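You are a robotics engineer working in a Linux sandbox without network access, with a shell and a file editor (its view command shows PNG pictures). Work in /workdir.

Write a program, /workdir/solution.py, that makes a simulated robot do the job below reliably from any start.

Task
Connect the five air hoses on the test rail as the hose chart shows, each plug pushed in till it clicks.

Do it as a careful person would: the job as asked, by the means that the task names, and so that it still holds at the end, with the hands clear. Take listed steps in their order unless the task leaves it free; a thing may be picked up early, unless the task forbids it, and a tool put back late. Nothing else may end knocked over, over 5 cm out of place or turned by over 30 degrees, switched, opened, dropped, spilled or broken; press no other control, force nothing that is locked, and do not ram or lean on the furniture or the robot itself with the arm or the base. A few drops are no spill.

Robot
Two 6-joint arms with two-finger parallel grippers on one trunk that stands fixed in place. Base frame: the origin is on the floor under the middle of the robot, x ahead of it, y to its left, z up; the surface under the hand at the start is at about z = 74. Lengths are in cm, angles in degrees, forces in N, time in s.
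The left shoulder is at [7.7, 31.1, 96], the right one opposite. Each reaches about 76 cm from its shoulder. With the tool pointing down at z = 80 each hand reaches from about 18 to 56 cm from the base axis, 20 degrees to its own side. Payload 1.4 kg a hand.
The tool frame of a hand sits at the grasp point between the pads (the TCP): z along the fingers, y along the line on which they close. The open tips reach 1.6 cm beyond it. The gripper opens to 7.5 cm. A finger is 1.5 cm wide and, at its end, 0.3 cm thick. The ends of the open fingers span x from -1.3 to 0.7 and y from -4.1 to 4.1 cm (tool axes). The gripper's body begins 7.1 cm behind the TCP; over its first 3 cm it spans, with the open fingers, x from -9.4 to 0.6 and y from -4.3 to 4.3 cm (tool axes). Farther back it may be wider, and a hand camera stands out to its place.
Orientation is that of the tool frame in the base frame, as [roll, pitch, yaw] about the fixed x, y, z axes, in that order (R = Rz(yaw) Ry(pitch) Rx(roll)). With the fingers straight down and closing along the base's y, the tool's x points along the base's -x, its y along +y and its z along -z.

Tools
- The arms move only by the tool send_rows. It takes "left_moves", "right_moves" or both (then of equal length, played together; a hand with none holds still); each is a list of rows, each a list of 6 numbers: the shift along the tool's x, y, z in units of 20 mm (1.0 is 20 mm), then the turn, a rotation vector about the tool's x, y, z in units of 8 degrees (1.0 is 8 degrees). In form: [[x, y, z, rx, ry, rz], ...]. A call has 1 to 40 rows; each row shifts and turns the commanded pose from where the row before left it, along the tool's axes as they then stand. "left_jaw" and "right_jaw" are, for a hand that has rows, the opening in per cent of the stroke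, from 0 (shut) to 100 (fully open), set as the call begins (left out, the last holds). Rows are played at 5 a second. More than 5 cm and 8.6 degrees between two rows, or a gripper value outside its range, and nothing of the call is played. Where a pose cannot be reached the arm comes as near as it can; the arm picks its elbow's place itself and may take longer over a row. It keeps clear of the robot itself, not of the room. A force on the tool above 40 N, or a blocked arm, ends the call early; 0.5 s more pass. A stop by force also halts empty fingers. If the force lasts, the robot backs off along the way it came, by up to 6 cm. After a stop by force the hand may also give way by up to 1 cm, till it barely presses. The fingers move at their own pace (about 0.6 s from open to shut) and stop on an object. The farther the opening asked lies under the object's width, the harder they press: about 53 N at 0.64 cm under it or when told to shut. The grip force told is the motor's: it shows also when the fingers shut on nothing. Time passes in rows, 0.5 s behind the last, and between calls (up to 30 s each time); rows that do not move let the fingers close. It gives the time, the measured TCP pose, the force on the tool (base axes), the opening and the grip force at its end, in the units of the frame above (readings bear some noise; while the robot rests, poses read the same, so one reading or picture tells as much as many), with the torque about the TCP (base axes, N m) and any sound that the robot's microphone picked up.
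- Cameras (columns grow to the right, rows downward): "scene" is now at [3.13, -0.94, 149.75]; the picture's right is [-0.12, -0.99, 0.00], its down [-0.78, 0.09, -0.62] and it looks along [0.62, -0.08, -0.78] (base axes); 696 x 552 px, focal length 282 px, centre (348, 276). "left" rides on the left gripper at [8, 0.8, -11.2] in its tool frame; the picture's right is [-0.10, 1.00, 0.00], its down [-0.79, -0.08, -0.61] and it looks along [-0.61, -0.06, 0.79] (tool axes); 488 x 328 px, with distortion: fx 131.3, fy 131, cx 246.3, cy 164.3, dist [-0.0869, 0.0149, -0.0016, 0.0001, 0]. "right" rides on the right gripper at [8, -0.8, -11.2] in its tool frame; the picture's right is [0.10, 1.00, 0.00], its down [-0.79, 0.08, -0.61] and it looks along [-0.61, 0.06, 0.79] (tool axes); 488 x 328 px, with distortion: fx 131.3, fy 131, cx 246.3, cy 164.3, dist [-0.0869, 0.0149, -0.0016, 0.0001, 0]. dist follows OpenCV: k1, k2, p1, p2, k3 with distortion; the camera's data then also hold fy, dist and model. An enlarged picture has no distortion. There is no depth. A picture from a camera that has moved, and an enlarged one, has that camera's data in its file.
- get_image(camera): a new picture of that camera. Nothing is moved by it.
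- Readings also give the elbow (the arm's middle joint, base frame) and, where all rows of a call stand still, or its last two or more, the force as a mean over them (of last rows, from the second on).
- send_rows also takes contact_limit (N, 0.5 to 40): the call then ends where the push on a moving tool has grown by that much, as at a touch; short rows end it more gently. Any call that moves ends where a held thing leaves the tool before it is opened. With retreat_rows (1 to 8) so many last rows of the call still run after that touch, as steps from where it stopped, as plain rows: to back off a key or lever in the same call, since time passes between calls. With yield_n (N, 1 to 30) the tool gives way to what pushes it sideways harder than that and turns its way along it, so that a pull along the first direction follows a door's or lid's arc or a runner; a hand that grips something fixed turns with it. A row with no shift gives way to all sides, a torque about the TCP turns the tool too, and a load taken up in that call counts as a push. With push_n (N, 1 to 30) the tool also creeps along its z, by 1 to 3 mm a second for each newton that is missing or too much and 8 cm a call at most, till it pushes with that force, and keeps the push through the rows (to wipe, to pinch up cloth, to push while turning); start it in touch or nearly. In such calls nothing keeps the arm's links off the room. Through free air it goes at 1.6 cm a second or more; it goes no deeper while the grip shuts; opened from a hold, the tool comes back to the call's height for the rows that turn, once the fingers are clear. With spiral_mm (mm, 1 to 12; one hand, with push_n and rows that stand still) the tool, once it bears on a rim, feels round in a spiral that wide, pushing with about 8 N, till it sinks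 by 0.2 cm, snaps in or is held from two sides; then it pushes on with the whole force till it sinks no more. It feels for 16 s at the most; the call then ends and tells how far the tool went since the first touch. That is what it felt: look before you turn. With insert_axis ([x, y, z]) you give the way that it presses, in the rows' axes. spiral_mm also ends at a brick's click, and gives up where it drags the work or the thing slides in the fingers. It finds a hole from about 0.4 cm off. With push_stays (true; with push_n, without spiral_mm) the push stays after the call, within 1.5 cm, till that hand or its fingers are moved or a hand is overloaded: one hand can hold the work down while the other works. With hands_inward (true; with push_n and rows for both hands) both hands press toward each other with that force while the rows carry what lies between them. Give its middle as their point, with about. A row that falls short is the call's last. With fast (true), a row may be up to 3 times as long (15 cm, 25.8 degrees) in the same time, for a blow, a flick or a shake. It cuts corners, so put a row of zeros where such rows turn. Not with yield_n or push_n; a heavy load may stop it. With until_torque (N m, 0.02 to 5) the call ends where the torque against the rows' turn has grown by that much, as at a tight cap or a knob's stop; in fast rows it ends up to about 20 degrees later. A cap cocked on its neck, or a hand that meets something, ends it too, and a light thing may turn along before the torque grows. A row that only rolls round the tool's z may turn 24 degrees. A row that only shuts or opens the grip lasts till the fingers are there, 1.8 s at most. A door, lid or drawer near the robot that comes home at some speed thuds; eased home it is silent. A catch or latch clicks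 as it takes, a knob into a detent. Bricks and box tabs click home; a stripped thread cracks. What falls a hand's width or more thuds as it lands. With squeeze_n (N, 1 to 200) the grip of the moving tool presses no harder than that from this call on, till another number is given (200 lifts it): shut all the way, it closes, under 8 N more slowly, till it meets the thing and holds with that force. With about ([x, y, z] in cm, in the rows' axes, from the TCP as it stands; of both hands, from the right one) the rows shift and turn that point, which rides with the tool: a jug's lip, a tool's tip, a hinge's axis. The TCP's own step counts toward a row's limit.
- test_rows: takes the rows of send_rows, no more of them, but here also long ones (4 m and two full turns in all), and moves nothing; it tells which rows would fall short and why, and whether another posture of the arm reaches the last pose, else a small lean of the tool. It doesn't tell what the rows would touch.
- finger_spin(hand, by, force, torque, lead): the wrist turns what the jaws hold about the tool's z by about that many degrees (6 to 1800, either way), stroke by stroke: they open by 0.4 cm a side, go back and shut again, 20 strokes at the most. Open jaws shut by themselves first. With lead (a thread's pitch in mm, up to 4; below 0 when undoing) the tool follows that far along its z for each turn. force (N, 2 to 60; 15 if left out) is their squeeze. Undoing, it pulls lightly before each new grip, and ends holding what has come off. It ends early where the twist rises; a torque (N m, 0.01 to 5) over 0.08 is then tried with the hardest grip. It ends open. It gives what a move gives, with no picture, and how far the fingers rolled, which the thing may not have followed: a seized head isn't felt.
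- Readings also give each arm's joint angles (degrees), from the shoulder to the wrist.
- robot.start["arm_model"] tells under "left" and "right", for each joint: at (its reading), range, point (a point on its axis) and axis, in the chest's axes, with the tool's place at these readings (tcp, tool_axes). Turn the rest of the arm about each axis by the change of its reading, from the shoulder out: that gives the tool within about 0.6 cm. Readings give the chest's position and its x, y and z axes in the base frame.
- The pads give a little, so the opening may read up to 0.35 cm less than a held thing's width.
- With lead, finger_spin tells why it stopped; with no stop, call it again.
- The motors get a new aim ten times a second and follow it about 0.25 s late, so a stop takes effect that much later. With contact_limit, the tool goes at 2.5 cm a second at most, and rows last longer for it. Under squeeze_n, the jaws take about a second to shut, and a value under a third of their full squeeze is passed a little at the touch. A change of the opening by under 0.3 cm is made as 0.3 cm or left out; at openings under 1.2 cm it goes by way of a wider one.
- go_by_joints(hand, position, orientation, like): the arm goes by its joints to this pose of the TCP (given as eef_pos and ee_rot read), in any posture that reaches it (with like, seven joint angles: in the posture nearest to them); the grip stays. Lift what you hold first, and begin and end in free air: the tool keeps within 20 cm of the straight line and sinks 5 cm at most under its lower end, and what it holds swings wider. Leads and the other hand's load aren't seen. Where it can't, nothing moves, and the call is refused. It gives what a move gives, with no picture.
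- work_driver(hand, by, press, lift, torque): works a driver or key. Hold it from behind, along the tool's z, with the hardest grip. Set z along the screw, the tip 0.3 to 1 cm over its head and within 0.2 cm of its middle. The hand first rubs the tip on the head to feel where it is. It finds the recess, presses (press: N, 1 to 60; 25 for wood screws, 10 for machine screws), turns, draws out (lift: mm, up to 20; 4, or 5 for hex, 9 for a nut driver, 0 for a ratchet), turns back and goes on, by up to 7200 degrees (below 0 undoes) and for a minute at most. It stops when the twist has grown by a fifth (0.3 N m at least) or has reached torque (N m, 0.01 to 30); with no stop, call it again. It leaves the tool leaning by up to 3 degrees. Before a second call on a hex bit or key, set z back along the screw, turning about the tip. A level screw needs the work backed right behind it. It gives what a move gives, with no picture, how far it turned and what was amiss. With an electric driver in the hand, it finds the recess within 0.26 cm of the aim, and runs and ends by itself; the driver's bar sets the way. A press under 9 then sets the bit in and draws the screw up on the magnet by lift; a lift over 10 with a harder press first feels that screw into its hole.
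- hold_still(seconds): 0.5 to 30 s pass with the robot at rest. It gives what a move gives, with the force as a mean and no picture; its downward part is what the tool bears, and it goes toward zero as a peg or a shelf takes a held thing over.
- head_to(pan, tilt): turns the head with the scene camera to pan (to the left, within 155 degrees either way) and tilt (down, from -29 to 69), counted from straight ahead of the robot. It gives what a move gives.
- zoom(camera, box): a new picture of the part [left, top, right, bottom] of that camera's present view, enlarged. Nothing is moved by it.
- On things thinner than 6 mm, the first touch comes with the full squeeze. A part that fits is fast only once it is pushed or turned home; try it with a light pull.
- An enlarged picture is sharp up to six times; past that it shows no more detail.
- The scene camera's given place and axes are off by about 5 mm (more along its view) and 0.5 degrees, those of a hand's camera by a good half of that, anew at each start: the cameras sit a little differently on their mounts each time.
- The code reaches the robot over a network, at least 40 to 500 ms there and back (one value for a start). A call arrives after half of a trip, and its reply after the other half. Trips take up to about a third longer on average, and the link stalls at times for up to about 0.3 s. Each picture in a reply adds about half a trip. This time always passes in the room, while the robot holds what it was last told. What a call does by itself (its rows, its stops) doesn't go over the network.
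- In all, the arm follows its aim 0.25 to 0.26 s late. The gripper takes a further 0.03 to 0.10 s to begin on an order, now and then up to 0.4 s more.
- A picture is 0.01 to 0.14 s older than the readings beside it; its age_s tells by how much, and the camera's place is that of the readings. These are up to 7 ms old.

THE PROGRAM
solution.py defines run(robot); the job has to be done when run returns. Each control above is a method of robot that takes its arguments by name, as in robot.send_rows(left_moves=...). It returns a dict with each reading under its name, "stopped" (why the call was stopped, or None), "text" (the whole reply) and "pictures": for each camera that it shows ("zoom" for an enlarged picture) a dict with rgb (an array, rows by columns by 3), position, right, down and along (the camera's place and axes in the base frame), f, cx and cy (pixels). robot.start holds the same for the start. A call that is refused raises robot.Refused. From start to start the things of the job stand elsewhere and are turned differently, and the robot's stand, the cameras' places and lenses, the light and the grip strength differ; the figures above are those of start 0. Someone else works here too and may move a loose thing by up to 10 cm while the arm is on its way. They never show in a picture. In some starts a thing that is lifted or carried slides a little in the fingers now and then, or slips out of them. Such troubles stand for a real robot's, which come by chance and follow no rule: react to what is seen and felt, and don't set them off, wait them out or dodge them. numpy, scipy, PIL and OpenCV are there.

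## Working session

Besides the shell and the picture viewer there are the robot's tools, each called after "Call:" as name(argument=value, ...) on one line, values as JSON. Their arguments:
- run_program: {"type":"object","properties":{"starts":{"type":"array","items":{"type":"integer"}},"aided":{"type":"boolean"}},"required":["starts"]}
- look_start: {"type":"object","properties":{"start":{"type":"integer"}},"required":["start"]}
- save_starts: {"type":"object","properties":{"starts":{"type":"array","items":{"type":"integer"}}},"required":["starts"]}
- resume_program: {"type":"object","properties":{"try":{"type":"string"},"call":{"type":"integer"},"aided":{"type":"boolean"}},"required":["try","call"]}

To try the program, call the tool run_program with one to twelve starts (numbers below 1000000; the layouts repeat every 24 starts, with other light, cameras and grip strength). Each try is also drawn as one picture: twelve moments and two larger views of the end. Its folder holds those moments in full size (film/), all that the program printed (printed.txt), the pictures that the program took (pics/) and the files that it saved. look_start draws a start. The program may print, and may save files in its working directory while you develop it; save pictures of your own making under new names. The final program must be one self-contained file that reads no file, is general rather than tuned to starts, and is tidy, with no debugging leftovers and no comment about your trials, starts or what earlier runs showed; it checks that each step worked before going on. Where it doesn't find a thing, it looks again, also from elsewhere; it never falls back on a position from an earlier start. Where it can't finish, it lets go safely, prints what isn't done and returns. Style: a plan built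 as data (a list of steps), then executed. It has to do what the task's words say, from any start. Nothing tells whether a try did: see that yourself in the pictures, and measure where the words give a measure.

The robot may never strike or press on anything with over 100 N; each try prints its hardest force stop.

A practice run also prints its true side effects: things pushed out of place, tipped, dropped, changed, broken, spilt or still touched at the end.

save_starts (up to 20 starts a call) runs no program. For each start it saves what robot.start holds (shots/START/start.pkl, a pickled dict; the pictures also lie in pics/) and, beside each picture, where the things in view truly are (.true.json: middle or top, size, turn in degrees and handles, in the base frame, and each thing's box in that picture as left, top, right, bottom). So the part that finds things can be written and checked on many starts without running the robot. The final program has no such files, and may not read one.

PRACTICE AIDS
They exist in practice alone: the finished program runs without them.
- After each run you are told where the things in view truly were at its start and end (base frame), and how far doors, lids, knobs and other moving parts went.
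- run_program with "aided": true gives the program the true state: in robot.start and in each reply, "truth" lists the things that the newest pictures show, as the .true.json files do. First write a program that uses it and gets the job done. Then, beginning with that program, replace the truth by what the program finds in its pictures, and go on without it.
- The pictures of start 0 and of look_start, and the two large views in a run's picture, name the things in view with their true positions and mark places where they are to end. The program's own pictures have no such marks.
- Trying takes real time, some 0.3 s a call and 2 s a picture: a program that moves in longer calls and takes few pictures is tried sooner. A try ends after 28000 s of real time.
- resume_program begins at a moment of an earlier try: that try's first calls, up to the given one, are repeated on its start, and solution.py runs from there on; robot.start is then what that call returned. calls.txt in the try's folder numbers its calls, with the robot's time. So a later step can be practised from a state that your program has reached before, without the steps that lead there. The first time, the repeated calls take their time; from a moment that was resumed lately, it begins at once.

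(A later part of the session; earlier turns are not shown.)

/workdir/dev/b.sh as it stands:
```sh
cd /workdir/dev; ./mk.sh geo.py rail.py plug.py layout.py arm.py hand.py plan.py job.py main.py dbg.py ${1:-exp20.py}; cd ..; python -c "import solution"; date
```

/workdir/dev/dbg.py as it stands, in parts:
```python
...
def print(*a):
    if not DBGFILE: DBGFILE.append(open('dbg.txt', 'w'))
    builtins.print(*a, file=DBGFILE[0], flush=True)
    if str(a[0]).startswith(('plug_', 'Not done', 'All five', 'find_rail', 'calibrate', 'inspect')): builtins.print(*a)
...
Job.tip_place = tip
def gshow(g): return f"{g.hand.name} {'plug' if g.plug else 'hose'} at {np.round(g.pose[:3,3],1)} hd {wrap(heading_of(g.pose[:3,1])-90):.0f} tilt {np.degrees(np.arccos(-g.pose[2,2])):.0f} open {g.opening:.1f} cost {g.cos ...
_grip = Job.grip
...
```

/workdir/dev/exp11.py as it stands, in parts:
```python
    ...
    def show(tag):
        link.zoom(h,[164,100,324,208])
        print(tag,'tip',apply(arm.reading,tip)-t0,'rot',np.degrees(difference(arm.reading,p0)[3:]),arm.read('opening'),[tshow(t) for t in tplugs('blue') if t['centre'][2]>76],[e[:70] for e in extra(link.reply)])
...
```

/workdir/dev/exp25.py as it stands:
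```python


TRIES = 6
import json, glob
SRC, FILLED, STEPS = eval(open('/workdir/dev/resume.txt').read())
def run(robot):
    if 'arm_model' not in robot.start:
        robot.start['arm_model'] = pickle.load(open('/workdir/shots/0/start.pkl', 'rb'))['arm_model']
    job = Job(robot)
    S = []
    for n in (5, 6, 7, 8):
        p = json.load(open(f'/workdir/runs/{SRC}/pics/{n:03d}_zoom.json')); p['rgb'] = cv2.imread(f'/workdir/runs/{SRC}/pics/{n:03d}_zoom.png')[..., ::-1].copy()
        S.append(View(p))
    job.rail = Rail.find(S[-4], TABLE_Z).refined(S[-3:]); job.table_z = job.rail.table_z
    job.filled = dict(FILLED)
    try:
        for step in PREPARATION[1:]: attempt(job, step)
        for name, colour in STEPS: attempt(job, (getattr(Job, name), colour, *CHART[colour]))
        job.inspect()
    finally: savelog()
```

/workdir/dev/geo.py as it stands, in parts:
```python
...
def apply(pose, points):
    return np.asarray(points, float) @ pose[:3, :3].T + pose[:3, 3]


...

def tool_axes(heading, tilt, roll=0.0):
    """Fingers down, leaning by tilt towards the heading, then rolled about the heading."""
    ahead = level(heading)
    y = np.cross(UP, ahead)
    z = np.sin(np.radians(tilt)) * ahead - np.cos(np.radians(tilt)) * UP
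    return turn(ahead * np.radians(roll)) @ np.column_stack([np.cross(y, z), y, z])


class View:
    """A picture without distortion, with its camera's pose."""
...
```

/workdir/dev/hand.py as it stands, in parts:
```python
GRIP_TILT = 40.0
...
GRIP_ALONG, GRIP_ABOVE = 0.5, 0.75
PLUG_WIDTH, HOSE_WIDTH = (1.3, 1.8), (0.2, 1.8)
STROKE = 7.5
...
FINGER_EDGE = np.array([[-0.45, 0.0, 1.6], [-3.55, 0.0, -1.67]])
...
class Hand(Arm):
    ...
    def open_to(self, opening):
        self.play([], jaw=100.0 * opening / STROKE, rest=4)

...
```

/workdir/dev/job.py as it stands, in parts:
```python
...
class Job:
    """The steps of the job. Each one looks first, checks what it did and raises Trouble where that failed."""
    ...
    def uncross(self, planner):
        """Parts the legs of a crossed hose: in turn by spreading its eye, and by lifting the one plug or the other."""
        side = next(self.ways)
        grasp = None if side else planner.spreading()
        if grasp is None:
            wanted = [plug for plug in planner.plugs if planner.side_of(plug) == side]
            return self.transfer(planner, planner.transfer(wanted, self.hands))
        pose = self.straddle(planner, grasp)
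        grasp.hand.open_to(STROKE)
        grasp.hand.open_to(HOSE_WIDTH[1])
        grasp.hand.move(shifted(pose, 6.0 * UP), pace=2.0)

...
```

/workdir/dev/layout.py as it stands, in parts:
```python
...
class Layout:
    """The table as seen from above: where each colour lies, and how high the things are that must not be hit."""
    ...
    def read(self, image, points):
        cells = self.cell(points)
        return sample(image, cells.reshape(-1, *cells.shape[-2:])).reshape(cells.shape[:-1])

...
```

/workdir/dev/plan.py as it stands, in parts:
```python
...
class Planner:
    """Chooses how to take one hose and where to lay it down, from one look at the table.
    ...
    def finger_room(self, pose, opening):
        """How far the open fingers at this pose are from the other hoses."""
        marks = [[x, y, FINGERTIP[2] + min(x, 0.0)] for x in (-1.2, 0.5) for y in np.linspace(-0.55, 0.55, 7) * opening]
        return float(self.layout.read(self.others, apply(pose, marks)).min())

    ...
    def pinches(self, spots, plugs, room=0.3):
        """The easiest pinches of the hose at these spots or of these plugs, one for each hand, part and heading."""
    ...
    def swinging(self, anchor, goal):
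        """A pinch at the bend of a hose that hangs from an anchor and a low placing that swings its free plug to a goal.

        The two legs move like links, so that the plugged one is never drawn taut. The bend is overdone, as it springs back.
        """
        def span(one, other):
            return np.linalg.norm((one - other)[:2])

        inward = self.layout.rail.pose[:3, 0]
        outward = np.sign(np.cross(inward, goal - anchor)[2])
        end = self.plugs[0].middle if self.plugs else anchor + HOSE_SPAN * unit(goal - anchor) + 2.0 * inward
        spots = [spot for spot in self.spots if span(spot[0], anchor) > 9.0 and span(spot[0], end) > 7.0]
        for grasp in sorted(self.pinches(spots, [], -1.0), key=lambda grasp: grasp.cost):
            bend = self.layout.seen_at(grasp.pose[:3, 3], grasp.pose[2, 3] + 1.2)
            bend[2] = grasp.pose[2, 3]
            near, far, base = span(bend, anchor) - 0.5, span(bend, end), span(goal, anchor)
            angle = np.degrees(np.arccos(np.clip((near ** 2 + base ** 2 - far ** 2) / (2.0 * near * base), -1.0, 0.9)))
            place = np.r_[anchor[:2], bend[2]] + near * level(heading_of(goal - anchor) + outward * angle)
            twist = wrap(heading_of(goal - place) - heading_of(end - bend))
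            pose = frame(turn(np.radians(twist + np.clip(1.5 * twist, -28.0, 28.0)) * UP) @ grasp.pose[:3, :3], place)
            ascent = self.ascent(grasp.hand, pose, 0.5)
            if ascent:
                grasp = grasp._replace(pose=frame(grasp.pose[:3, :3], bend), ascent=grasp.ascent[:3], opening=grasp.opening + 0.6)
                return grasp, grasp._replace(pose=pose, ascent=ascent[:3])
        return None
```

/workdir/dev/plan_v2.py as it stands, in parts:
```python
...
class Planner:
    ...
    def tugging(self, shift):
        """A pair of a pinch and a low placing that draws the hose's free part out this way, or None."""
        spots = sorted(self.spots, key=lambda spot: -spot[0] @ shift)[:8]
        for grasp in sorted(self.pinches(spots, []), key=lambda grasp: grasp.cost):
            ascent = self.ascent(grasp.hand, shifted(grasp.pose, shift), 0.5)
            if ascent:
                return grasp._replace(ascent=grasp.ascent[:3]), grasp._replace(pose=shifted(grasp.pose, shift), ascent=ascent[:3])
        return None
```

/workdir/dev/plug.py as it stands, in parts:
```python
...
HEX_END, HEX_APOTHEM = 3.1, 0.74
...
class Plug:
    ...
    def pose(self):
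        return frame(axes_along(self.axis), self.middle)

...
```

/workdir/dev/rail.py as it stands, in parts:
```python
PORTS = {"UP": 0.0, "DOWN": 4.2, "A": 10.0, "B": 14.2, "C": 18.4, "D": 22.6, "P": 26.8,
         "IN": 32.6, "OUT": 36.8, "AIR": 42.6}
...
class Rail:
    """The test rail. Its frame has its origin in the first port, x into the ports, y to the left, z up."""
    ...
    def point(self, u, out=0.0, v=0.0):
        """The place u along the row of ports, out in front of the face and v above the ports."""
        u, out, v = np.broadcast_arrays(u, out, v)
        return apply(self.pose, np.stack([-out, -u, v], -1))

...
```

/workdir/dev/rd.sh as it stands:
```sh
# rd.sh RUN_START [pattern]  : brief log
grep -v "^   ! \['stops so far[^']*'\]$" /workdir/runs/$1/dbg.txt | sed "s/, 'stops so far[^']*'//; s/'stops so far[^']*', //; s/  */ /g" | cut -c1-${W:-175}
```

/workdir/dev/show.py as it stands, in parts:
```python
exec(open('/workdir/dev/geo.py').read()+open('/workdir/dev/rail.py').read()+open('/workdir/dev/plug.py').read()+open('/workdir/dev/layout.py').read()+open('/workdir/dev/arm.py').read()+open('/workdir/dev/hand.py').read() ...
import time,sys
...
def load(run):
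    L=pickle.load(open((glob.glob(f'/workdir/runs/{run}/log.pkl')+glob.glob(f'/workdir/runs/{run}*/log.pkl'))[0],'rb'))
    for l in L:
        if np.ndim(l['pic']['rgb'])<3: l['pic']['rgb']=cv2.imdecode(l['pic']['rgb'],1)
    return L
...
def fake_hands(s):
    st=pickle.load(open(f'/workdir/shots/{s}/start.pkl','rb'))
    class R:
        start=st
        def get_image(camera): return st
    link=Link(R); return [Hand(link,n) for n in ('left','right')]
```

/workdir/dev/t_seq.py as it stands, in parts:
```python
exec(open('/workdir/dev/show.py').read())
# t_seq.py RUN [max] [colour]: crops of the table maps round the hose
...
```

View /workdir/pics/a.png

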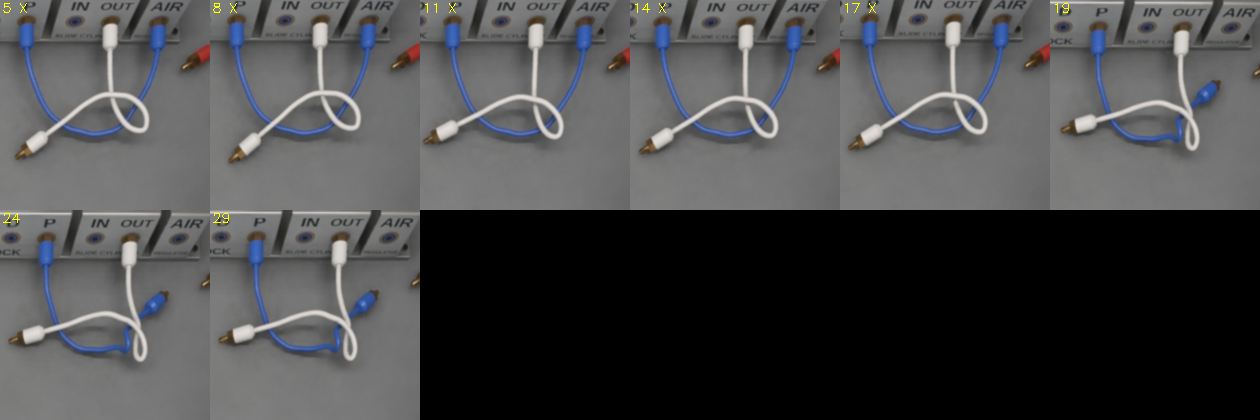

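```bash
cd /workdir; python3 - <<'E'
import glob,re,collections
W=[]
for f in sorted(glob.glob('runs/0[345]*/dbg.txt')):
    L=open(f).read().split('\n')
    for i,l in enumerate(L):
        if 'TRANSFER' in l and ' hose at' in l:
            for m in L[i+1:i+5]:
                if 'closed' in m:
                    w=float(m.split()[1]); W.append(w)
                    if w>0.5: print(f.split('/')[1],w,re.sub(' +',' ',l)[:125], 'swing' if 'hose score' not in L[i+1] else '')
                    break
print(np.histogram(W,[0,.2,.3,.4,.5,.6,.7,.8,1,2]) if (np:=__import__('numpy')) else 0)
E
grep -l "heard: pop" runs/*/dbg.txt
```

```text
050_start110 0.76 c79 TRANSFER right hose at [ 37.1 -23.4 75.9] hd 36 tilt 30 open 5.8 cost 4.5 -> at [ 37.3 -16.7 75.9] hd -9 tilt 30 open 5.8 swing
(array([  4,   1,  28, 101,   2,   0,   1,   0,   0]), array([0. , 0.2, 0.3, 0.4, 0.5, 0.6, 0.7, 0.8, 1. , 2. ]))
runs/040_start70/dbg.txt
runs/050_start110/dbg.txt
```

```bash
cd /workdir; python3 - <<'E'
def sub(f,a,b):
    s=open(f).read(); assert s.count(a)==1,(f,a); open(f,'w').write(s.replace(a,b))
sub('dev/hand.py','(1.3, 1.8), (0.2, 1.8)','(1.3, 1.8), (0.2, 0.62)')
sub('dev/job.py','grasp.hand.open_to(HOSE_WIDTH[1])','grasp.hand.open_to(2.0)')
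sub('dev/plan.py','self.pinches(spots, [], -1.0)','self.pinches(spots, [])')
sub('dev/dbg.py',"tilt {np.degrees(np.arccos(-g.pose[2,2])):.0f} open","tilt {np.degrees(np.arccos(min(-g.pose[2,2],1))):.0f} open")
E
grep -n "arccos" dev/{geo,rail,plug,layout,arm,hand,plan,job,main}.py; grep -n "HOSE_WIDTH" dev/{hand,plan,job}.py; cat dev/exp24.py
cat > dev/t_swing.py <<'E'
exec(open('/workdir/dev/show.py').read())
CH={"red": ("UP", "A"), "yellow": ("DOWN", "B"), "green": ("IN", "C"), "white": ("OUT", "D"), "blue": ("AIR", "P")}
import re
H=fake_hands(0)
for h in H: h.bias[6]=-1.0
for f in sorted(glob.glob('/workdir/runs/0[45]*/dbg.txt')):
    T=open(f).read().split('\n'); L=None
    for i,l in enumerate(T):
        if 'TRANSFER' in l and ' hose at' in l and 'hose score' not in T[i+1]:
            k=int(re.search(r'\[(\d+)\] FOUND',[m for m in T[:i] if 'FOUND' in m][-1]).group(1))
            L=L or load(f.split('/')[-2]); e=L[k]; rail=Rail(e['rail'])
            lay=Layout([View(L[j]['pic']) for j in (k-1,k)],rail,e['filled']); P=Planner(lay,H,e['colour'],0)
            port,first=sorted(CH[e['colour']],key=lambda p:p in e['filled']); u=PORTS[port]; side=np.sign(u-PORTS[first])
            r=P.swinging(rail.point(PORTS[first],HEX_END),rail.point(u+side,8.0))
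            print(f.split('/')[-2],k,re.sub(' +',' ',l)[14:70],'| now',r and (r[0].pose[:3,3],round(P.finger_room(r[0].pose,r[0].opening),1)))
E
python3 dev/t_swing.py
```

```text
dev/hand.py:118:        tilt = np.degrees(np.arccos(-tool[2, 2]))
dev/plan.py:130:        heading, tilt = heading_of(grasp.pose[:3, 1]) - 90.0, np.degrees(np.arccos(-grasp.pose[2, 2]))
dev/plan.py:200:            angle = np.degrees(np.arccos(np.clip((near ** 2 + base ** 2 - far ** 2) / (2.0 * near * base), -1.0, 0.9)))
dev/hand.py:6:PLUG_WIDTH, HOSE_WIDTH = (1.3, 1.8), (0.2, 0.62)
dev/job.py:149:        hand.close_on(PLUG_WIDTH if grasp.plug else HOSE_WIDTH)
dev/job.py:157:        slipped = hand.read("opening") < HOSE_WIDTH[0]
dev/job.py:324:                if hand.trail and hand.read("opening") > HOSE_WIDTH[0]:


exec(open('/workdir/dev/exp20.py').read())
TRIES, ROUNDS = 4, 2
import random
SLIP = [None]
_carry = Hand.carry
def carry(self, path, **o):
    if SLIP[0] is not None:
        if SLIP[0] == 0:
            SLIP[0] = None
            k = random.randint(1, len(path))
            _carry(self, path[:k], **o)
            print('plug_ RELEASED at', self.true_pose()[:3, 3], [tshow(t) for t in TRUTH[0] or [] if False])
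            self.open_to(3.0); self.open_to(0.0)
            raise Stopped('released')
        SLIP[0] -= 1
    _carry(self, path, **o)
Hand.carry = carry
_attempt = attempt
DONE = set()
def attempt(job, step):
    SLIP[0] = None
    if step not in DONE and step[0].__name__ in ('plug_first', 'plug_second'):
        DONE.add(step)
        if step[0].__name__ == 'plug_second' and random.random() < 0.7: SLIP[0] = 1
        if step[0].__name__ == 'plug_first' and random.random() < 0.3: SLIP[0] = random.randint(1, 3)
    return _attempt(job, step)
040_start62 83 right hose at [ 33.3 -11.2 76.3] hd 80 tilt 0 open 4.2 c | now (array([ 33.23, -11.58,  76.39]), 0.6)
040_start68 170 left hose at [35.4 11.2 74.9] hd -47 tilt 15 open 4.2 co | now (array([35.08, 11.54, 74.82]), 0.7)
040_start70 128 left hose at [36.5 4.1 75. ] hd -71 tilt 40 open 4.2 cos | now (array([36.49,  4.07, 75.04]), 2.7)
040_start70 130 left hose at [37.1 5.2 75. ] hd -73 tilt 40 open 4.2 cos | now (array([37.38,  4.18, 75.04]), 2.6)
040_start70 132 left hose at [38.3 4.8 75. ] hd -70 tilt 40 open 5.0 cos | now (array([38.85,  3.92, 75.04]), 1.4)
040_start70 134 left hose at [40. 4.2 74.9] hd -35 tilt 47 open 4.2 cost | now (array([40.06,  4.15, 74.99]), 0.7)
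040_start70 136 left hose at [40.3 4.5 75. ] hd -60 tilt 44 open 5.8 cos | now (array([39.99,  5.57, 75.09]), 2.4)
040_start70 138 left hose at [40. 8.2 75. ] hd -42 tilt 40 open 5.0 cost | now (array([39.94,  8.23, 75.04]), 4.3)
041_start70 5 eft hose at [36.5 4.1 75. ] hd -71 tilt 40 open 4.2 cost | now (array([36.49,  4.07, 75.04]), 2.7)
041_start70 7 eft hose at [35.3 2.3 75. ] hd -46 tilt 40 open 4.2 cost | now (array([35.26,  2.31, 75.04]), 2.7)
042_start91 146 left hose at [35.1 4.6 75.3] hd -73 tilt 30 open 4.2 cos | now (array([35.62,  3.27, 75.34]), 3.1)
049_start110 22 eft hose at [ 35.2 -14.2 75.8] hd -87 tilt 40 open 4.2 c | now (array([ 35.18, -14.23,  75.8 ]), 0.6)
050_start110 17 ight hose at [ 37.1 -23.4 75.9] hd 36 tilt 30 open 5.8 c | now (array([ 36.92, -23.54,  75.8 ]), 1.1)
```

```bash
cd /workdir; sed -n 20,75p dev/geo.py; python3 - <<'E'
def sub(f,a,b):
    s=open(f).read(); assert s.count(a)==1,(f,a); open(f,'w').write(s.replace(a,b))
sub('dev/hand.py','''        tilt = np.degrees(np.arccos(-tool[2, 2]))
        return apply(tool, FINGER_EDGE)[:, 0].max() < 3.0 and along > -0.3 and above < 1.5 and tilt < GRIP_TILT + 13.0
''','''        return apply(tool, FINGER_EDGE)[:, 0].max() < 3.0 and along > -0.3 and above < 1.5 and tilt_of(tool) < GRIP_TILT + 13.0
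''')
sub('dev/plan.py','np.degrees(np.arccos(-grasp.pose[2, 2]))','tilt_of(grasp.pose)')
sub('dev/geo.py','''def tool_axes(''','''def tilt_of(pose):
    """How far the fingers of a tool with this pose lean from straight down."""
    return np.degrees(np.arctan2(np.hypot(*pose[:2, 2]), -pose[2, 2]))


def tool_axes(''')
E
bash dev/b.sh
```

```text
def unit(v):
    v = np.asarray(v, float)
    return v / np.linalg.norm(v, axis=-1, keepdims=True)


def turn(vector):
    """Rotation matrix of a rotation vector (radians)."""
    return cv2.Rodrigues(np.asarray(vector, float))[0]


def turn_of(matrix):
    """Rotation vector (radians) of a rotation matrix."""
    sine = 0.5 * np.array([matrix[2, 1] - matrix[1, 2], matrix[0, 2] - matrix[2, 0], matrix[1, 0] - matrix[0, 1]])
    size = np.linalg.norm(sine) + 1e-12
    return sine / size * np.arctan2(size, 0.5 * (np.trace(matrix) - 1.0))


def frame(rotation, position):
    pose = np.eye(4)
    pose[:3, :3], pose[:3, 3] = rotation, position
    return pose


def inverse(pose):
    return frame(pose[:3, :3].T, -pose[:3, :3].T @ pose[:3, 3])


def apply(pose, points):
    return np.asarray(points, float) @ pose[:3, :3].T + pose[:3, 3]


def shifted(pose, shift):
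    return frame(pose[:3, :3], pose[:3, 3] + shift)


def difference(goal, pose):
    """The shift and the turn (base axes) that take a pose to the goal."""
    return np.r_[goal[:3, 3] - pose[:3, 3], turn_of(goal[:3, :3] @ pose[:3, :3].T)]


def squared_up(matrix):
    u, _, v = np.linalg.svd(np.asarray(matrix, float))
    return u @ v


def wrap(degrees):
    return (degrees + 180.0) % 360.0 - 180.0


def level(heading):
    """Level unit vector with this heading (degrees)."""
    return np.array([np.cos(np.radians(heading)), np.sin(np.radians(heading)), 0.0])


def heading_of(vector):
    return float(np.degrees(np.arctan2(vector[1], vector[0])))
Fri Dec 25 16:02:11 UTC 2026
```

Call:
run_program(starts=[14,38,62,110,68,71,25,0], aided=true)

```text
start 14: the program ran to its end; ended at 903 s after 447 calls; force stops 0; side effects: none; picture: runs/051_start14/film.png
truly, at the start (base frame, cm): red air hose middle [48.1, -41.7, 74.5]; red plug middle [40.3, -36.5, 74.8], turned 33.0 degrees; red plug middle [46.7, -32.4, 74.8], turned 33.0 degrees; yellow air hose middle [67.0, 38.5, 74.5]; yellow plug middle [69.0, 29.3, 74.8], turned 168.0 degrees; yellow plug middle [61.5, 30.8, 74.8], turned 168.0 degrees; green air hose middle [44.7, 33.3, 74.5]; green plug middle [45.8, 23.9, 74.8], turned 163.0 degrees; green plug middle [38.5, 26.1, 74.8], turned 163.0 degrees; white air hose middle [64.7, -37.9, 74.5]; white plug middle [65.7, -28.6, 74.8], turned 18.0 degrees; blue air hose middle [33.9, -10.7, 74.5]; blue plug middle [43.0, -8.3, 74.8], turned -99.0 degrees; blue plug middle [41.8, -15.8, 74.8], turned -99.0 degrees
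truly, at the end (base frame, cm): red air hose middle [39.7, 11.4, 77.5]; red plug middle [48.1, 16.3, 78.5], turned -90.0 degrees; red plug middle [48.1, 6.3, 78.5], turned -90.0 degrees; yellow air hose middle [39.7, 7.1, 77.7]; yellow plug middle [48.1, 12.1, 78.5], turned -90.0 degrees; yellow plug middle [48.1, 2.1, 78.5], turned -90.0 degrees; green air hose middle [40.0, -9.4, 77.9]; green plug middle [48.1, -2.2, 78.5], turned -88.0 degrees; green plug middle [48.1, -16.3, 78.5], turned -91.0 degrees; white air hose middle [40.0, -13.5, 77.7]; white plug middle [48.1, -6.3, 78.5], turned -89.0 degrees; white plug middle [48.1, -20.5, 78.5], turned -91.0 degrees; blue air hose middle [40.3, -18.4, 77.6]; blue plug middle [48.1, -10.5, 78.5], turned -89.0 degrees; blue plug middle [48.1, -26.3, 78.5], turned -92.0 degrees
All five hoses are connected.

start 38: the program ran to its end; ended at 2547 s after 1126 calls; force stops 19, the hardest at 40 N; side effects: none; picture: runs/051_start38/film.png
truly, at the start (base frame, cm): red air hose middle [48.1, -41.7, 74.5]; red plug middle [40.3, -36.5, 74.8], turned 32.0 degrees; red plug middle [46.7, -32.4, 74.8], turned 33.0 degrees; yellow plug middle [61.5, 30.8, 74.8], turned 168.0 degrees; green air hose middle [44.8, 33.2, 74.5]; green plug middle [45.8, 23.9, 74.8], turned 163.0 degrees; green plug middle [38.6, 26.1, 74.8], turned 163.0 degrees; white air hose middle [64.6, -38.0, 74.5]; white plug middle [65.6, -28.6, 74.8], turned 18.0 degrees; blue air hose middle [33.9, -10.8, 74.5]; blue plug middle [43.0, -8.3, 74.8], turned -99.0 degrees; blue plug middle [41.8, -15.8, 74.8], turned -99.0 degrees
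truly, at the end (base frame, cm): red air hose middle [38.1, 40.3, 74.5]; red plug middle [46.3, 44.5, 74.8], turned -84.0 degrees; red plug middle [46.9, 39.0, 74.8], turned -75.0 degrees; yellow air hose middle [46.6, 27.2, 74.5]; yellow plug middle [54.3, 33.6, 74.8], turned -79.0 degrees; yellow plug middle [55.6, 23.2, 74.8], turned -88.0 degrees; green air hose middle [40.0, -9.3, 77.7]; green plug middle [48.1, -2.1, 78.5], turned -89.0 degrees; green plug middle [48.1, -16.3, 78.5], turned -91.0 degrees; white air hose middle [40.1, -13.6, 77.4]; white plug middle [48.1, -6.3, 78.5], turned -90.0 degrees; white plug middle [48.1, -20.5, 78.5], turned -91.0 degrees; blue air hose middle [40.3, -18.5, 77.4]; blue plug middle [48.1, -10.6, 78.5], turned -89.0 degrees; blue plug middle [48.1, -26.3, 78.5], turned -91.0 degrees
plug_first red UP A: the plug does not click
plug_first red UP A: the plug does not click
plug_first red UP A: the plug does not click
plug_first yellow DOWN B: the fingers did not close on it
plug_first yellow DOWN B: the plug does not click
plug_first yellow DOWN B: the plug does not click
plug_first red UP A: the plug does not click
plug_first red UP A: the plug does not click
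plug_first red UP A: the fingers did not close on it
plug_first yellow DOWN B: the plug does not click
plug_first yellow DOWN B: the plug does not click
plug_first yellow DOWN B: the plug does not click
Not done: red in UP, red in A, yellow in DOWN, yellow in B

start 62: the program ran to its end; ended at 1095 s after 450 calls; force stops 0; side effects: none; picture: runs/051_start62/film.png
truly, at the start (base frame, cm): red air hose middle [48.1, -41.7, 74.5]; red plug middle [40.3, -36.5, 74.8], turned 32.0 degrees; red plug middle [46.7, -32.4, 74.8], turned 33.0 degrees; yellow plug middle [61.5, 30.8, 74.8], turned 168.0 degrees; green air hose middle [44.8, 33.2, 74.5]; green plug middle [45.8, 23.9, 74.8], turned 163.0 degrees; green plug middle [38.6, 26.1, 74.8], turned 163.0 degrees; white air hose middle [64.6, -38.0, 74.5]; white plug middle [65.6, -28.6, 74.8], turned 18.0 degrees; blue air hose middle [33.9, -10.8, 74.5]; blue plug middle [43.0, -8.3, 74.8], turned -99.0 degrees; blue plug middle [41.8, -15.8, 74.8], turned -99.0 degrees
truly, at the end (base frame, cm): red air hose middle [39.7, 11.3, 77.7]; red plug middle [48.2, 16.3, 78.5], turned -90.0 degrees; red plug middle [48.2, 6.3, 78.5], turned -90.0 degrees; yellow air hose middle [39.7, 7.2, 78.0]; yellow plug middle [48.2, 12.1, 78.5], turned -90.0 degrees; yellow plug middle [48.1, 2.1, 78.5], turned -90.0 degrees; green air hose middle [40.0, -9.3, 78.0]; green plug middle [48.1, -2.1, 78.5], turned -90.0 degrees; green plug middle [48.1, -16.3, 78.5], turned -91.0 degrees; white air hose middle [40.0, -13.6, 77.8]; white plug middle [48.1, -6.3, 78.5], turned -89.0 degrees; white plug middle [48.1, -20.5, 78.5], turned -91.0 degrees; blue air hose middle [40.3, -18.4,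 77.6]; blue plug middle [48.1, -10.5, 78.5], turned -89.0 degrees; blue plug middle [48.1, -26.3, 78.5], turned -91.0 degrees
All five hoses are connected.

start 110: the program ran to its end; ended at 1229 s after 604 calls; force stops 0; side effects: none; picture: runs/051_start110/film.png
truly, at the start (base frame, cm): red air hose middle [48.1, -41.7, 74.5]; red plug middle [40.3, -36.5, 74.8], turned 32.0 degrees; red plug middle [46.7, -32.4, 74.8], turned 33.0 degrees; yellow air hose middle [67.0, 38.4, 74.5]; yellow plug middle [69.0, 29.2, 74.8], turned 168.0 degrees; yellow plug middle [61.5, 30.8, 74.8], turned 168.0 degrees; green air hose middle [44.8, 33.2, 74.5]; green plug middle [45.8, 23.9, 74.8], turned 163.0 degrees; green plug middle [38.6, 26.1, 74.8], turned 163.0 degrees; white air hose middle [64.6, -38.0, 74.5]; white plug middle [65.6, -28.6, 74.8], turned 18.0 degrees; blue air hose middle [33.9, -10.8, 74.5]; blue plug middle [43.0, -8.3, 74.8], turned -99.0 degrees; blue plug middle [41.8, -15.8, 74.8], turned -99.0 degrees
truly, at the end (base frame, cm): red air hose middle [39.7, 11.3, 77.4]; red plug middle [48.2, 16.3, 78.5], turned -90.0 degrees; red plug middle [48.2, 6.3, 78.5], turned -90.0 degrees; yellow air hose middle [39.7, 7.3, 77.6]; yellow plug middle [48.2, 12.1, 78.5], turned -90.0 degrees; yellow plug middle [48.1, 2.1, 78.5], turned -90.0 degrees; green air hose middle [40.0, -9.3, 77.8]; green plug middle [48.1, -2.1, 78.5], turned -90.0 degrees; green plug middle [48.1, -16.3, 78.5], turned -91.0 degrees; white air hose middle [40.1, -13.6, 77.5]; white plug middle [48.1, -6.3, 78.5], turned -90.0 degrees; white plug middle [48.1, -20.5, 78.5], turned -90.0 degrees; blue air hose middle [40.3, -18.6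, 77.3]; blue plug middle [48.0, -10.6, 78.5], turned -90.0 degrees; blue plug middle [48.1, -26.3, 78.5], turned -91.0 degrees
plug_first white OUT D: the plug does not come to lie within reach
plug_first white OUT D: the plug does not come to lie within reach
All five hoses are connected.

start 68: the program ran to its end; ended at 983 s after 457 calls; force stops 3, the hardest at 40 N; side effects: none; picture: runs/051_start68/film.png
truly, at the start (base frame, cm): red air hose middle [39.9, -39.1, 74.5]; red plug middle [35.2, -30.9, 74.8], turned 6.0 degrees; red plug middle [42.8, -30.1, 74.8], turned 6.0 degrees; yellow air hose middle [65.9, 35.2, 74.5]; yellow plug middle [72.5, 28.6, 74.8], turned -159.0 degrees; yellow plug middle [66.2, 26.1, 74.9], turned -154.0 degrees; green air hose middle [62.8, 32.7, 74.7]; green plug middle [54.6, 28.5, 74.9], turned 141.0 degrees; white air hose middle [66.8, -40.1, 74.5]; white plug middle [62.0, -32.1, 74.8], turned 7.0 degrees; white plug middle [69.5, -31.1, 74.8], turned 7.0 degrees; blue air hose middle [35.3, -9.5, 74.5]; blue plug middle [42.5, -3.5, 74.8], turned -74.0 degrees; blue plug middle [44.6, -10.8, 74.8], turned -74.0 degrees
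truly, at the end (base frame, cm): red air hose middle [39.7, 16.4, 77.7]; red plug middle [48.2, 21.3, 78.5], turned -90.0 degrees; red plug middle [48.2, 11.3, 78.5], turned -90.0 degrees; yellow air hose middle [39.7, 12.1, 77.8]; yellow plug middle [48.2, 17.1, 78.5], turned -90.0 degrees; yellow plug middle [48.2, 7.1, 78.5], turned -90.0 degrees; green air hose middle [40.0, -4.3, 77.8]; green plug middle [48.1, 2.9, 78.5], turned -90.0 degrees; green plug middle [48.1, -11.3, 78.5], turned -91.0 degrees; white air hose middle [40.0, -8.5, 77.6]; white plug middle [48.1, -1.4, 78.5], turned -89.0 degrees; white plug middle [48.1, -15.5, 78.5], turned -91.0 degrees; blue air hose middle [40.4, -13.4, 77.4]; blue plug middle [48.1, -5.6, 78.5], turned -89.0 degrees; blue plug middle [48.1, -21.3, 78.5], turned -91.0 degrees
plug_first yellow DOWN B: the left arm stopped: stopped in row 3 (left hand): the force on the tool passed its limit at 40 N (the readings are from after the stop); the commanded pose is now the measured one
plug_first yellow DOWN B: the left arm stopped: stopped in row 3 (left hand): the force on the tool passed its limit at 40 N (the readings are from after the stop); the commanded pose is now the measured one
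All five hoses are connected.

start 71: the program ran to its end; ended at 965 s after 442 calls; force stops 0; side effects: none; picture: runs/051_start71/film.png
truly, at the start (base frame, cm): red air hose middle [45.6, -40.6, 74.5]; red plug middle [39.6, -33.3, 74.8], turned 16.0 degrees; red plug middle [46.9, -31.3, 74.8], turned 16.0 degrees; yellow air hose middle [69.1, 34.0, 74.5]; yellow plug middle [73.2, 25.5, 74.8], turned -178.0 degrees; yellow plug middle [65.6, 25.3, 74.8], turned -178.0 degrees; green air hose middle [36.2, 31.6, 74.5]; green plug middle [41.2, 23.6, 74.8], turned -172.0 degrees; green plug middle [33.6, 22.5, 74.8], turned -172.0 degrees; white air hose middle [54.4, -42.6, 74.5]; white plug middle [51.5, -33.6, 74.8], turned -6.0 degrees; white plug middle [59.0, -34.4, 74.8], turned -5.0 degrees; blue air hose middle [33.0, -7.7, 74.5]; blue plug middle [38.5, -0.1, 74.8], turned -60.0 degrees; blue plug middle [42.3, -6.6, 74.8], turned -60.0 degrees
truly, at the end (base frame, cm): red air hose middle [39.7, 16.4, 77.7]; red plug middle [48.1, 21.3, 78.5], turned -90.0 degrees; red plug middle [48.1, 11.3, 78.5], turned -90.0 degrees; yellow air hose middle [39.7, 12.2, 77.9]; yellow plug middle [48.1, 17.1, 78.5], turned -90.0 degrees; yellow plug middle [48.2, 7.1, 78.5], turned -90.0 degrees; green air hose middle [40.0, -4.3, 77.8]; green plug middle [48.1, 2.9, 78.5], turned -90.0 degrees; green plug middle [48.1, -11.3, 78.5], turned -91.0 degrees; white air hose middle [40.0, -8.5, 77.6]; white plug middle [48.1, -1.3, 78.5], turned -89.0 degrees; white plug middle [48.1, -15.5, 78.5], turned -91.0 degrees; blue air hose middle [40.3, -13.5, 77.4]; blue plug middle [48.1, -5.5, 78.5], turned -89.0 degrees; blue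 plug middle [48.1, -21.3, 78.5], turned -91.0 degrees
All five hoses are connected.

start 25: the program ran to its end; ended at 1020 s after 444 calls; force stops 0; side effects: none; picture: runs/051_start25/film.png
truly, at the start (base frame, cm): red air hose middle [68.0, -25.5, 74.5]; red plug middle [66.7, -16.2, 74.8], turned 32.0 degrees; yellow air hose middle [63.6, 34.6, 74.5]; yellow plug middle [67.9, 26.2, 74.8], turned -177.0 degrees; green air hose middle [47.7, 37.9, 74.5]; green plug middle [55.1, 31.9, 74.8], turned -152.0 degrees; green plug middle [48.3, 28.4, 74.8], turned -152.0 degrees; white air hose middle [70.9, -36.8, 74.5]; white plug middle [69.3, -27.5, 74.9], turned -14.0 degrees; white plug middle [76.7, -29.4, 74.8], turned -14.0 degrees; blue air hose middle [32.8, -1.2, 74.5]; blue plug middle [40.7, 3.9, 74.8], turned -82.0 degrees; blue plug middle [41.8, -3.6, 74.8], turned -82.0 degrees
truly, at the end (base frame, cm): red air hose middle [39.7, 16.3, 77.8]; red plug middle [48.2, 21.3, 78.5], turned -90.0 degrees; red plug middle [48.2, 11.3, 78.5], turned -90.0 degrees; yellow air hose middle [39.7, 12.2, 78.0]; yellow plug middle [48.2, 17.1, 78.5], turned -90.0 degrees; yellow plug middle [48.2, 7.1, 78.5], turned -90.0 degrees; green air hose middle [40.0, -4.3, 78.0]; green plug middle [48.1, 2.9, 78.5], turned -90.0 degrees; green plug middle [48.1, -11.3, 78.5], turned -91.0 degrees; white air hose middle [40.0, -8.6, 77.8]; white plug middle [48.1, -1.4, 78.5], turned -89.0 degrees; white plug middle [48.1, -15.5, 78.5], turned -91.0 degrees; blue air hose middle [40.3, -13.4, 77.7]; blue plug middle [48.1, -5.5, 78.5], turned -89.0 degrees; blue plug middle [48.1, -21.3, 78.5], turned -91.0 degrees
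All five hoses are connected.

start 0: the program ran to its end; ended at 1045 s after 456 calls; force stops 0; side effects: none; picture: runs/051_start0/film.png
truly, at the start (base frame, cm): red air hose middle [43.7, -42.5, 74.5]; red plug middle [41.1, -33.4, 74.8], turned -8.0 degrees; red plug middle [48.7, -34.5, 74.8], turned -8.0 degrees; yellow air hose middle [65.1, 35.4, 74.5]; yellow plug middle [68.6, 26.6, 74.8], turned 178.0 degrees; yellow plug middle [61.0, 26.9, 74.8], turned 178.0 degrees; green air hose middle [46.9, 39.6, 74.5]; green plug middle [47.6, 30.2, 74.8], turned 161.0 degrees; green plug middle [40.5, 32.7, 74.8], turned 161.0 degrees; white air hose middle [59.7, -42.0, 74.5]; white plug middle [58.7, -32.7, 74.8], turned -17.0 degrees; blue air hose middle [38.2, 11.0, 74.5]; blue plug middle [46.8, 14.7, 74.8], turned -91.0 degrees; blue plug middle [46.7, 7.1, 74.8], turned -91.0 degrees
truly, at the end (base frame, cm): red air hose middle [39.7, 16.4, 77.7]; red plug middle [48.1, 21.3, 78.5], turned -90.0 degrees; red plug middle [48.1, 11.3, 78.5], turned -90.0 degrees; yellow air hose middle [39.7, 12.3, 78.0]; yellow plug middle [48.1, 17.1, 78.5], turned -90.0 degrees; yellow plug middle [48.1, 7.1, 78.5], turned -90.0 degrees; green air hose middle [40.0, -4.3, 77.9]; green plug middle [48.1, 2.9, 78.5], turned -89.0 degrees; green plug middle [48.1, -11.3, 78.5], turned -91.0 degrees; white air hose middle [40.0, -8.5, 77.7]; white plug middle [48.1, -1.3, 78.5], turned -89.0 degrees; white plug middle [48.1, -15.5, 78.5], turned -91.0 degrees; blue air hose middle [40.3, -13.4, 77.6]; blue plug middle [48.1, -5.5, 78.5], turned -89.0 degrees; blue plug middle [48.1, -21.3, 78.5], turned -91.0 degrees
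All five hoses are connected.
```

```bash
cd /workdir; W=200 bash dev/rd.sh 051_start38 | grep -n -A42 "TAKE red" | head -75 | cut -c1-190
```

```text
93:c298 TAKE red left plug at [41.3 2.8 75.6] hd -75 tilt 40 open 3.6 cost 0.4 | ['[41.6, 0.0, 74.8] -71 90', '[30.5, -2.2, 74.8] -91 90']
94- [94] lying red q0.89 d[ 1.52 -1.41 0.01] [40.82 -0.63 74.91] -71 93 | [41.6, 0.0, 74.8] -71 90
95- [95] lying red q0.90 d[-0.2 0.11 0.13] [40.85 -0.41 75.02] -71 92 | [41.6, 0.0, 74.8] -71 90
96- closed 1.55 miss [-0.03 0.06 -0.49] [-2.9, 1.7, 5.0]
97- [96] held q0.87 sc0.67 r33/33 d[ 0.06 -0.33 -0.01] s0.57 a1.23 t39 [39.88 -0.1 78.09] -70 89 | [40.6, 0.2, 77.9] -71 89
98- [97] held q0.85 sc0.75 r33/33 d[-0.03 -0.04 0.03] s0.60 a1.22 t39 [45.05 17.31 79.9 ] -1 90 | [44.7, 16.7, 80.0] -1 89
99- c315 tip [-0.33 2.04 1.42] hd -1.0 p -0.4 | [44.7, 16.7, 80.0] -1 89
100- c318 tip [ 0.01 0.74 -0.01] hd -0.2 p -0.2 | [46.0, 16.2, 78.5] 0 89
101- c322 tip [ 0.02 -0.42 0. ] hd 0.0 p 0.5 | [47.2, 16.3, 78.5] 0 90
102- [103] held q0.82 sc0.53 r36/36 d[ 0.01 -0.04 -0.21] s0.60 a1.18 t42 [47.98 17.22 78.55] 0 87 | [47.7, 16.3, 78.6] 0 86
103- c325 tip [ 0.02 -0.89 -0.02] hd -0.2 p -3.4 | [47.7, 16.3, 78.6] 0 86
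104- c328 tip [ 0.02 -0.93 0.03] hd -0.0 p 0.2 | [47.8, 16.3, 78.5] 0 90
105- ! ['stopped in row 21 (left hand): the arm was blocked (hand on something outside); the commanded pose is now the measured one']
106- c331 tip [ 0.01 -0.92 0.04] hd -0.9 p 0.9 | [47.8, 16.3, 78.5] 0 90
107- [109] held q0.81 sc0.60 r45/48 d[0.09 0.14 0.22] s0.58 a1.24 t39 [46.03 17.42 80.66] 1 96 | [45.8, 16.5, 80.8] 3 95
108- c336 tip [-0.19 0.99 2.45] hd 0.6 p 5.8 | [45.8, 16.5, 80.8] 3 95
109- c339 tip [0.03 0.17 0.56] hd 0.7 p 1.3 | [46.6, 16.2, 79.1] 1 91
110- c342 tip [0.19 0.5 0.22] hd -0.6 p 0.4 | [46.2, 16.1, 78.8] 0 90
111- c345 tip [-0. 0.43 0.27] hd 0.3 p 0.2 | [46.3, 16.3, 78.8] 1 90
112- c348 tip [-0.09 0.65 0. ] hd 0.0 p 0.0 | [46.1, 16.4, 78.6] 0 90
113- c352 tip [ 0.05 -0.38 -0.01] hd 0.1 p 0.2 | [47.2, 16.3, 78.5] 0 90
114- c355 tip [ 0.02 -0.94 0. ] hd -0.4 p -1.4 | [47.8, 16.3, 78.6] -1 88
115- ! ['stopped in row 9 (left hand): the force on the tool passed its limit at 40 N (the readings are from after the stop); the commanded pose is now the measured one']
116- c358 tip [ 0.02 -0.82 -0.01] hd -0.1 p -3.1 | [47.6, 16.3, 78.6] -1 86
117- ! ['stopped in row 9 (left hand): the force on the tool passed its limit at 40 N (the readings are from after the stop); the commanded pose is now the measured one']
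118- c361 tip [ 0. -0.68 -0.02] hd -0.2 p -4.3 | [47.5, 16.3, 78.7] -2 85
119-plug_first red UP A: the plug does not click
120-c371 [128] FOUND red ['[35.59 -0.57 74.86] -75 90 s-1 free', '[42.34 0.8 74.86] -75 90 s1 free'] 23 spots t=793
121:c371 TAKE red left plug at [41.9 2.4 75.6] hd -75 tilt 40 open 3.6 cost 0.4 | ['[42.0, -0.2, 74.8] -80 90', '[35.5, -1.6, 74.8] -75 90']
122- [129] lying red q0.90 d[ 1.06 -1.5 -0.02] [41.1 -0.62 74.88] -80 93 | [42.0, -0.2, 74.8] -80 90
123- [130] lying red q0.83 d[-0.09 -0.22 0.16] [40.86 -0.56 75.02] -80 92 | [42.0, -0.2, 74.8] -80 90
124- closed 1.55 miss [-0.46 0.14 -0.51] [-0.43 0.12 -0.51] [-0.31 0.13 -0.52] [-0.05 -0.03 -0.52] [0.5, 0.9, 5.1]
125- [131] held q0.88 sc0.73 r36/36 d[-0.07 -0.42 -0.05] s0.57 a1.16 t42 [40. -0.39 78.24] -80 88 | [41.2, -0.1, 78.0] -81 88
126- [132] held q0.79 sc0.67 r33/33 d[-0.03 -0. 0.05] s0.61 a1.15 t41 [45.17 16.91 79.88] -1 90 | [44.9, 16.1, 79.9] -1 90
127- c394 tip [0.18 1.84 1.37] hd -0.9 p 0.6 | [44.9, 16.1, 79.9] -1 90
128- c397 tip [0.08 0.72 0.05] hd -0.0 p -0.2 | [46.0, 16.2, 78.6] 0 89
129- c401 tip [ 0.01 -0.32 0.03] hd -0.1 p 0.3 | [47.2, 16.3, 78.5] 0 90
130- c404 tip [ 0.05 -0.86 -0. ] hd -0.4 p -1.6 | [47.7, 16.3, 78.6] 0 88
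131- c407 tip [-0.02 -0.86 0.01] hd 0.1 p 0.3 | [47.7, 16.3, 78.5] 0 90
132- ! ['stopped in row 29 (left hand): the arm was blocked (hand on something outside); the commanded pose is now the measured one']
133- c410 tip [-0.01 -0.67 0.03] hd -0.3 p -0.9 | [47.5, 16.3, 78.6] -1 89
134- [144] held q0.85 sc0.54 r30/30 d[0.1 0. 0.11] s0.59 a1.19 t40 [45.66 17.3 80.59] 0 93 | [45.4, 16.4, 80.7] 0 92
135- c415 tip [-0.18 1.32 2.28] hd 0.1 p 2.9 | [45.4, 16.4, 80.7] 0 92
136- c418 tip [0.05 0.54 0.3 ] hd -0.6 p 0.3 | [46.2, 16.3, 78.8] 0 90
137- c421 tip [0.08 0.61 0.17] hd 0.2 p -0.4 | [46.2, 16.2, 78.7] 0 89
138- c425 tip [ 0. -0.44 -0.02] hd -0.2 p 0.5 | [47.2, 16.3, 78.5] 0 90
139- c428 tip [-0.01 -0.94 0. ] hd -0.2 p -1.8 | [47.8, 16.3, 78.6] 0 88
140- c431 tip [-0.03 -1.05 -0.01] hd 0.4 p 0.0 | [47.8, 16.3, 78.5] 0 90
141- ! ['stopped in row 29 (left hand): the arm was blocked (hand on something outside); the commanded pose is now the measured one']
142- c434 tip [-0.01 -1.01 -0.02] hd -0.6 p -0.4 | [47.8, 16.3, 78.5] 0 89
143-plug_first red UP A: the plug does not click
144-c444 [159] FOUND red ['[33. 0.65 74.86] -90 90 s-1 free', '[41.86 0.78 74.86] -83 90 s1 free'] 21 spots t=975
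145-c444 TRANSFER left plug at [32.9 1.8 75.6] hd -68 tilt 30 open 4.8 cost 2.1 -> at [47.5 39. 75.6] hd 28 tilt 30 open 4.8 cost 0.2 trail [ 5.32 -3. ] | ['[41.6, 0.1, 74.8] -84 90', '[32.8
146- [160] hose score 0.62 shift [-1.2 -1.2 0. ]
147- closed 1.55 miss [-0.44 -0.08 -0.54] [-1.1, 1.9, 6.4]
148-c462 [162] FOUND red ['[45.36 48.55 74.86] 30 90 s1 free', '[49.16 39.33 74.86] 23 90 s-1 free'] 21 spots t=1016
149:c462 TAKE red left plug at [43.9 47.7 75.6] hd 30 tilt 40 open 3.6 cost 0.1 | ['[45.2, 47.4, 74.8] 31 90', '[49.0, 38.1, 74.8] 18 90']
150- [163] lying red q0.93 d[ 0.31 0.17 -0.3 ] [45.53 48.88 74.6 ] 32 92 | [45.2, 47.4, 74.8] 31 90
151- [164] lying red q0.84 d[-0.2 0.06 0.18] [45.33 48.8 74.75] 31 91 | [45.2, 47.4, 74.8] 31 90
152- closed 1.55 miss [-0.38 -0.05 -0.48] [-0.4 -0.12 -0.48] [-0.07 -0.02 -0.47] [-0.1, -0.7, 5.1]
153- [165] held q0.87 sc0.75 r36/36 d[ 0.07 -0.32 0.01] s0.61 a1.24 t41 [45.14 48.32 78.29] 31 89 | [44.9, 46.8, 78.4] 31 88
154- [166] held q0.87 sc0.57 r33/33 d[-0.05 -0.03 0.07] s0.67 a1.19 t41 [45.58 17.44 80.2 ] 0 90 | [45.4, 16.5, 80.4] 0 90
155- c483 tip [-0.2 1.43 1.85] hd 0.1 p 0.5 | [45.4, 16.5, 80.4] 0 90
156- c486 tip [-0.18 0.54 -0.04] hd 0.1 p 0.3 | [46.2, 16.5, 78.5] 0 90
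157- c489 tip [-0.01 0.61 0.13] hd 0.3 p -0.2 | [46.2, 16.3, 78.7] 0 89
158- c493 tip [ 0.01 -0.42 -0.01] hd -0.4 p 0.5 | [47.2, 16.3, 78.5] 0 90
159- c496 tip [-0. -0.85 0.01] hd -0.1 p -1.9 | [47.7, 16.3, 78.6] 0 88
160- c499 tip [ 0.03 -0.87 0.02] hd -0.1 p 0.6 | [47.7, 16.3, 78.5] 0 90
161- ! ['stopped in row 29 (left hand): the arm was blocked (hand on something outside); the commanded pose is now the measured one']
162- c502 tip [-0.02 -0.7 0.04] hd -0.2 p -0.7 | [47.6, 16.3, 78.5] -1 89
163- [180] held q0.85 sc0.51 r36/45 d[ 0.05 -0.05 0.1 ] s0.60 a1.19 t41 [45.61 17.12 80.65] -0 92 | [45.4, 16.3, 80.7] 1 91
164- c507 tip [0.06 1.4 2.27] hd -0.6 p 2.0 | [45.4, 16.3, 80.7] 1 91
165- c510 tip [-0.02 0.59 0.17] hd 0.4 p -0.1 | [46.2, 16.4, 78.7] 1 90
166- c514 tip [ 0.01 -0.44 -0.01] hd -0.2 p 0.3 | [47.2, 16.3, 78.5] 0 89
167- ! ['stopped in row 8 (left hand): the force on the tool passed its limit at 40 N (the readings are from after the stop); the commanded pose is now the measured one']
```

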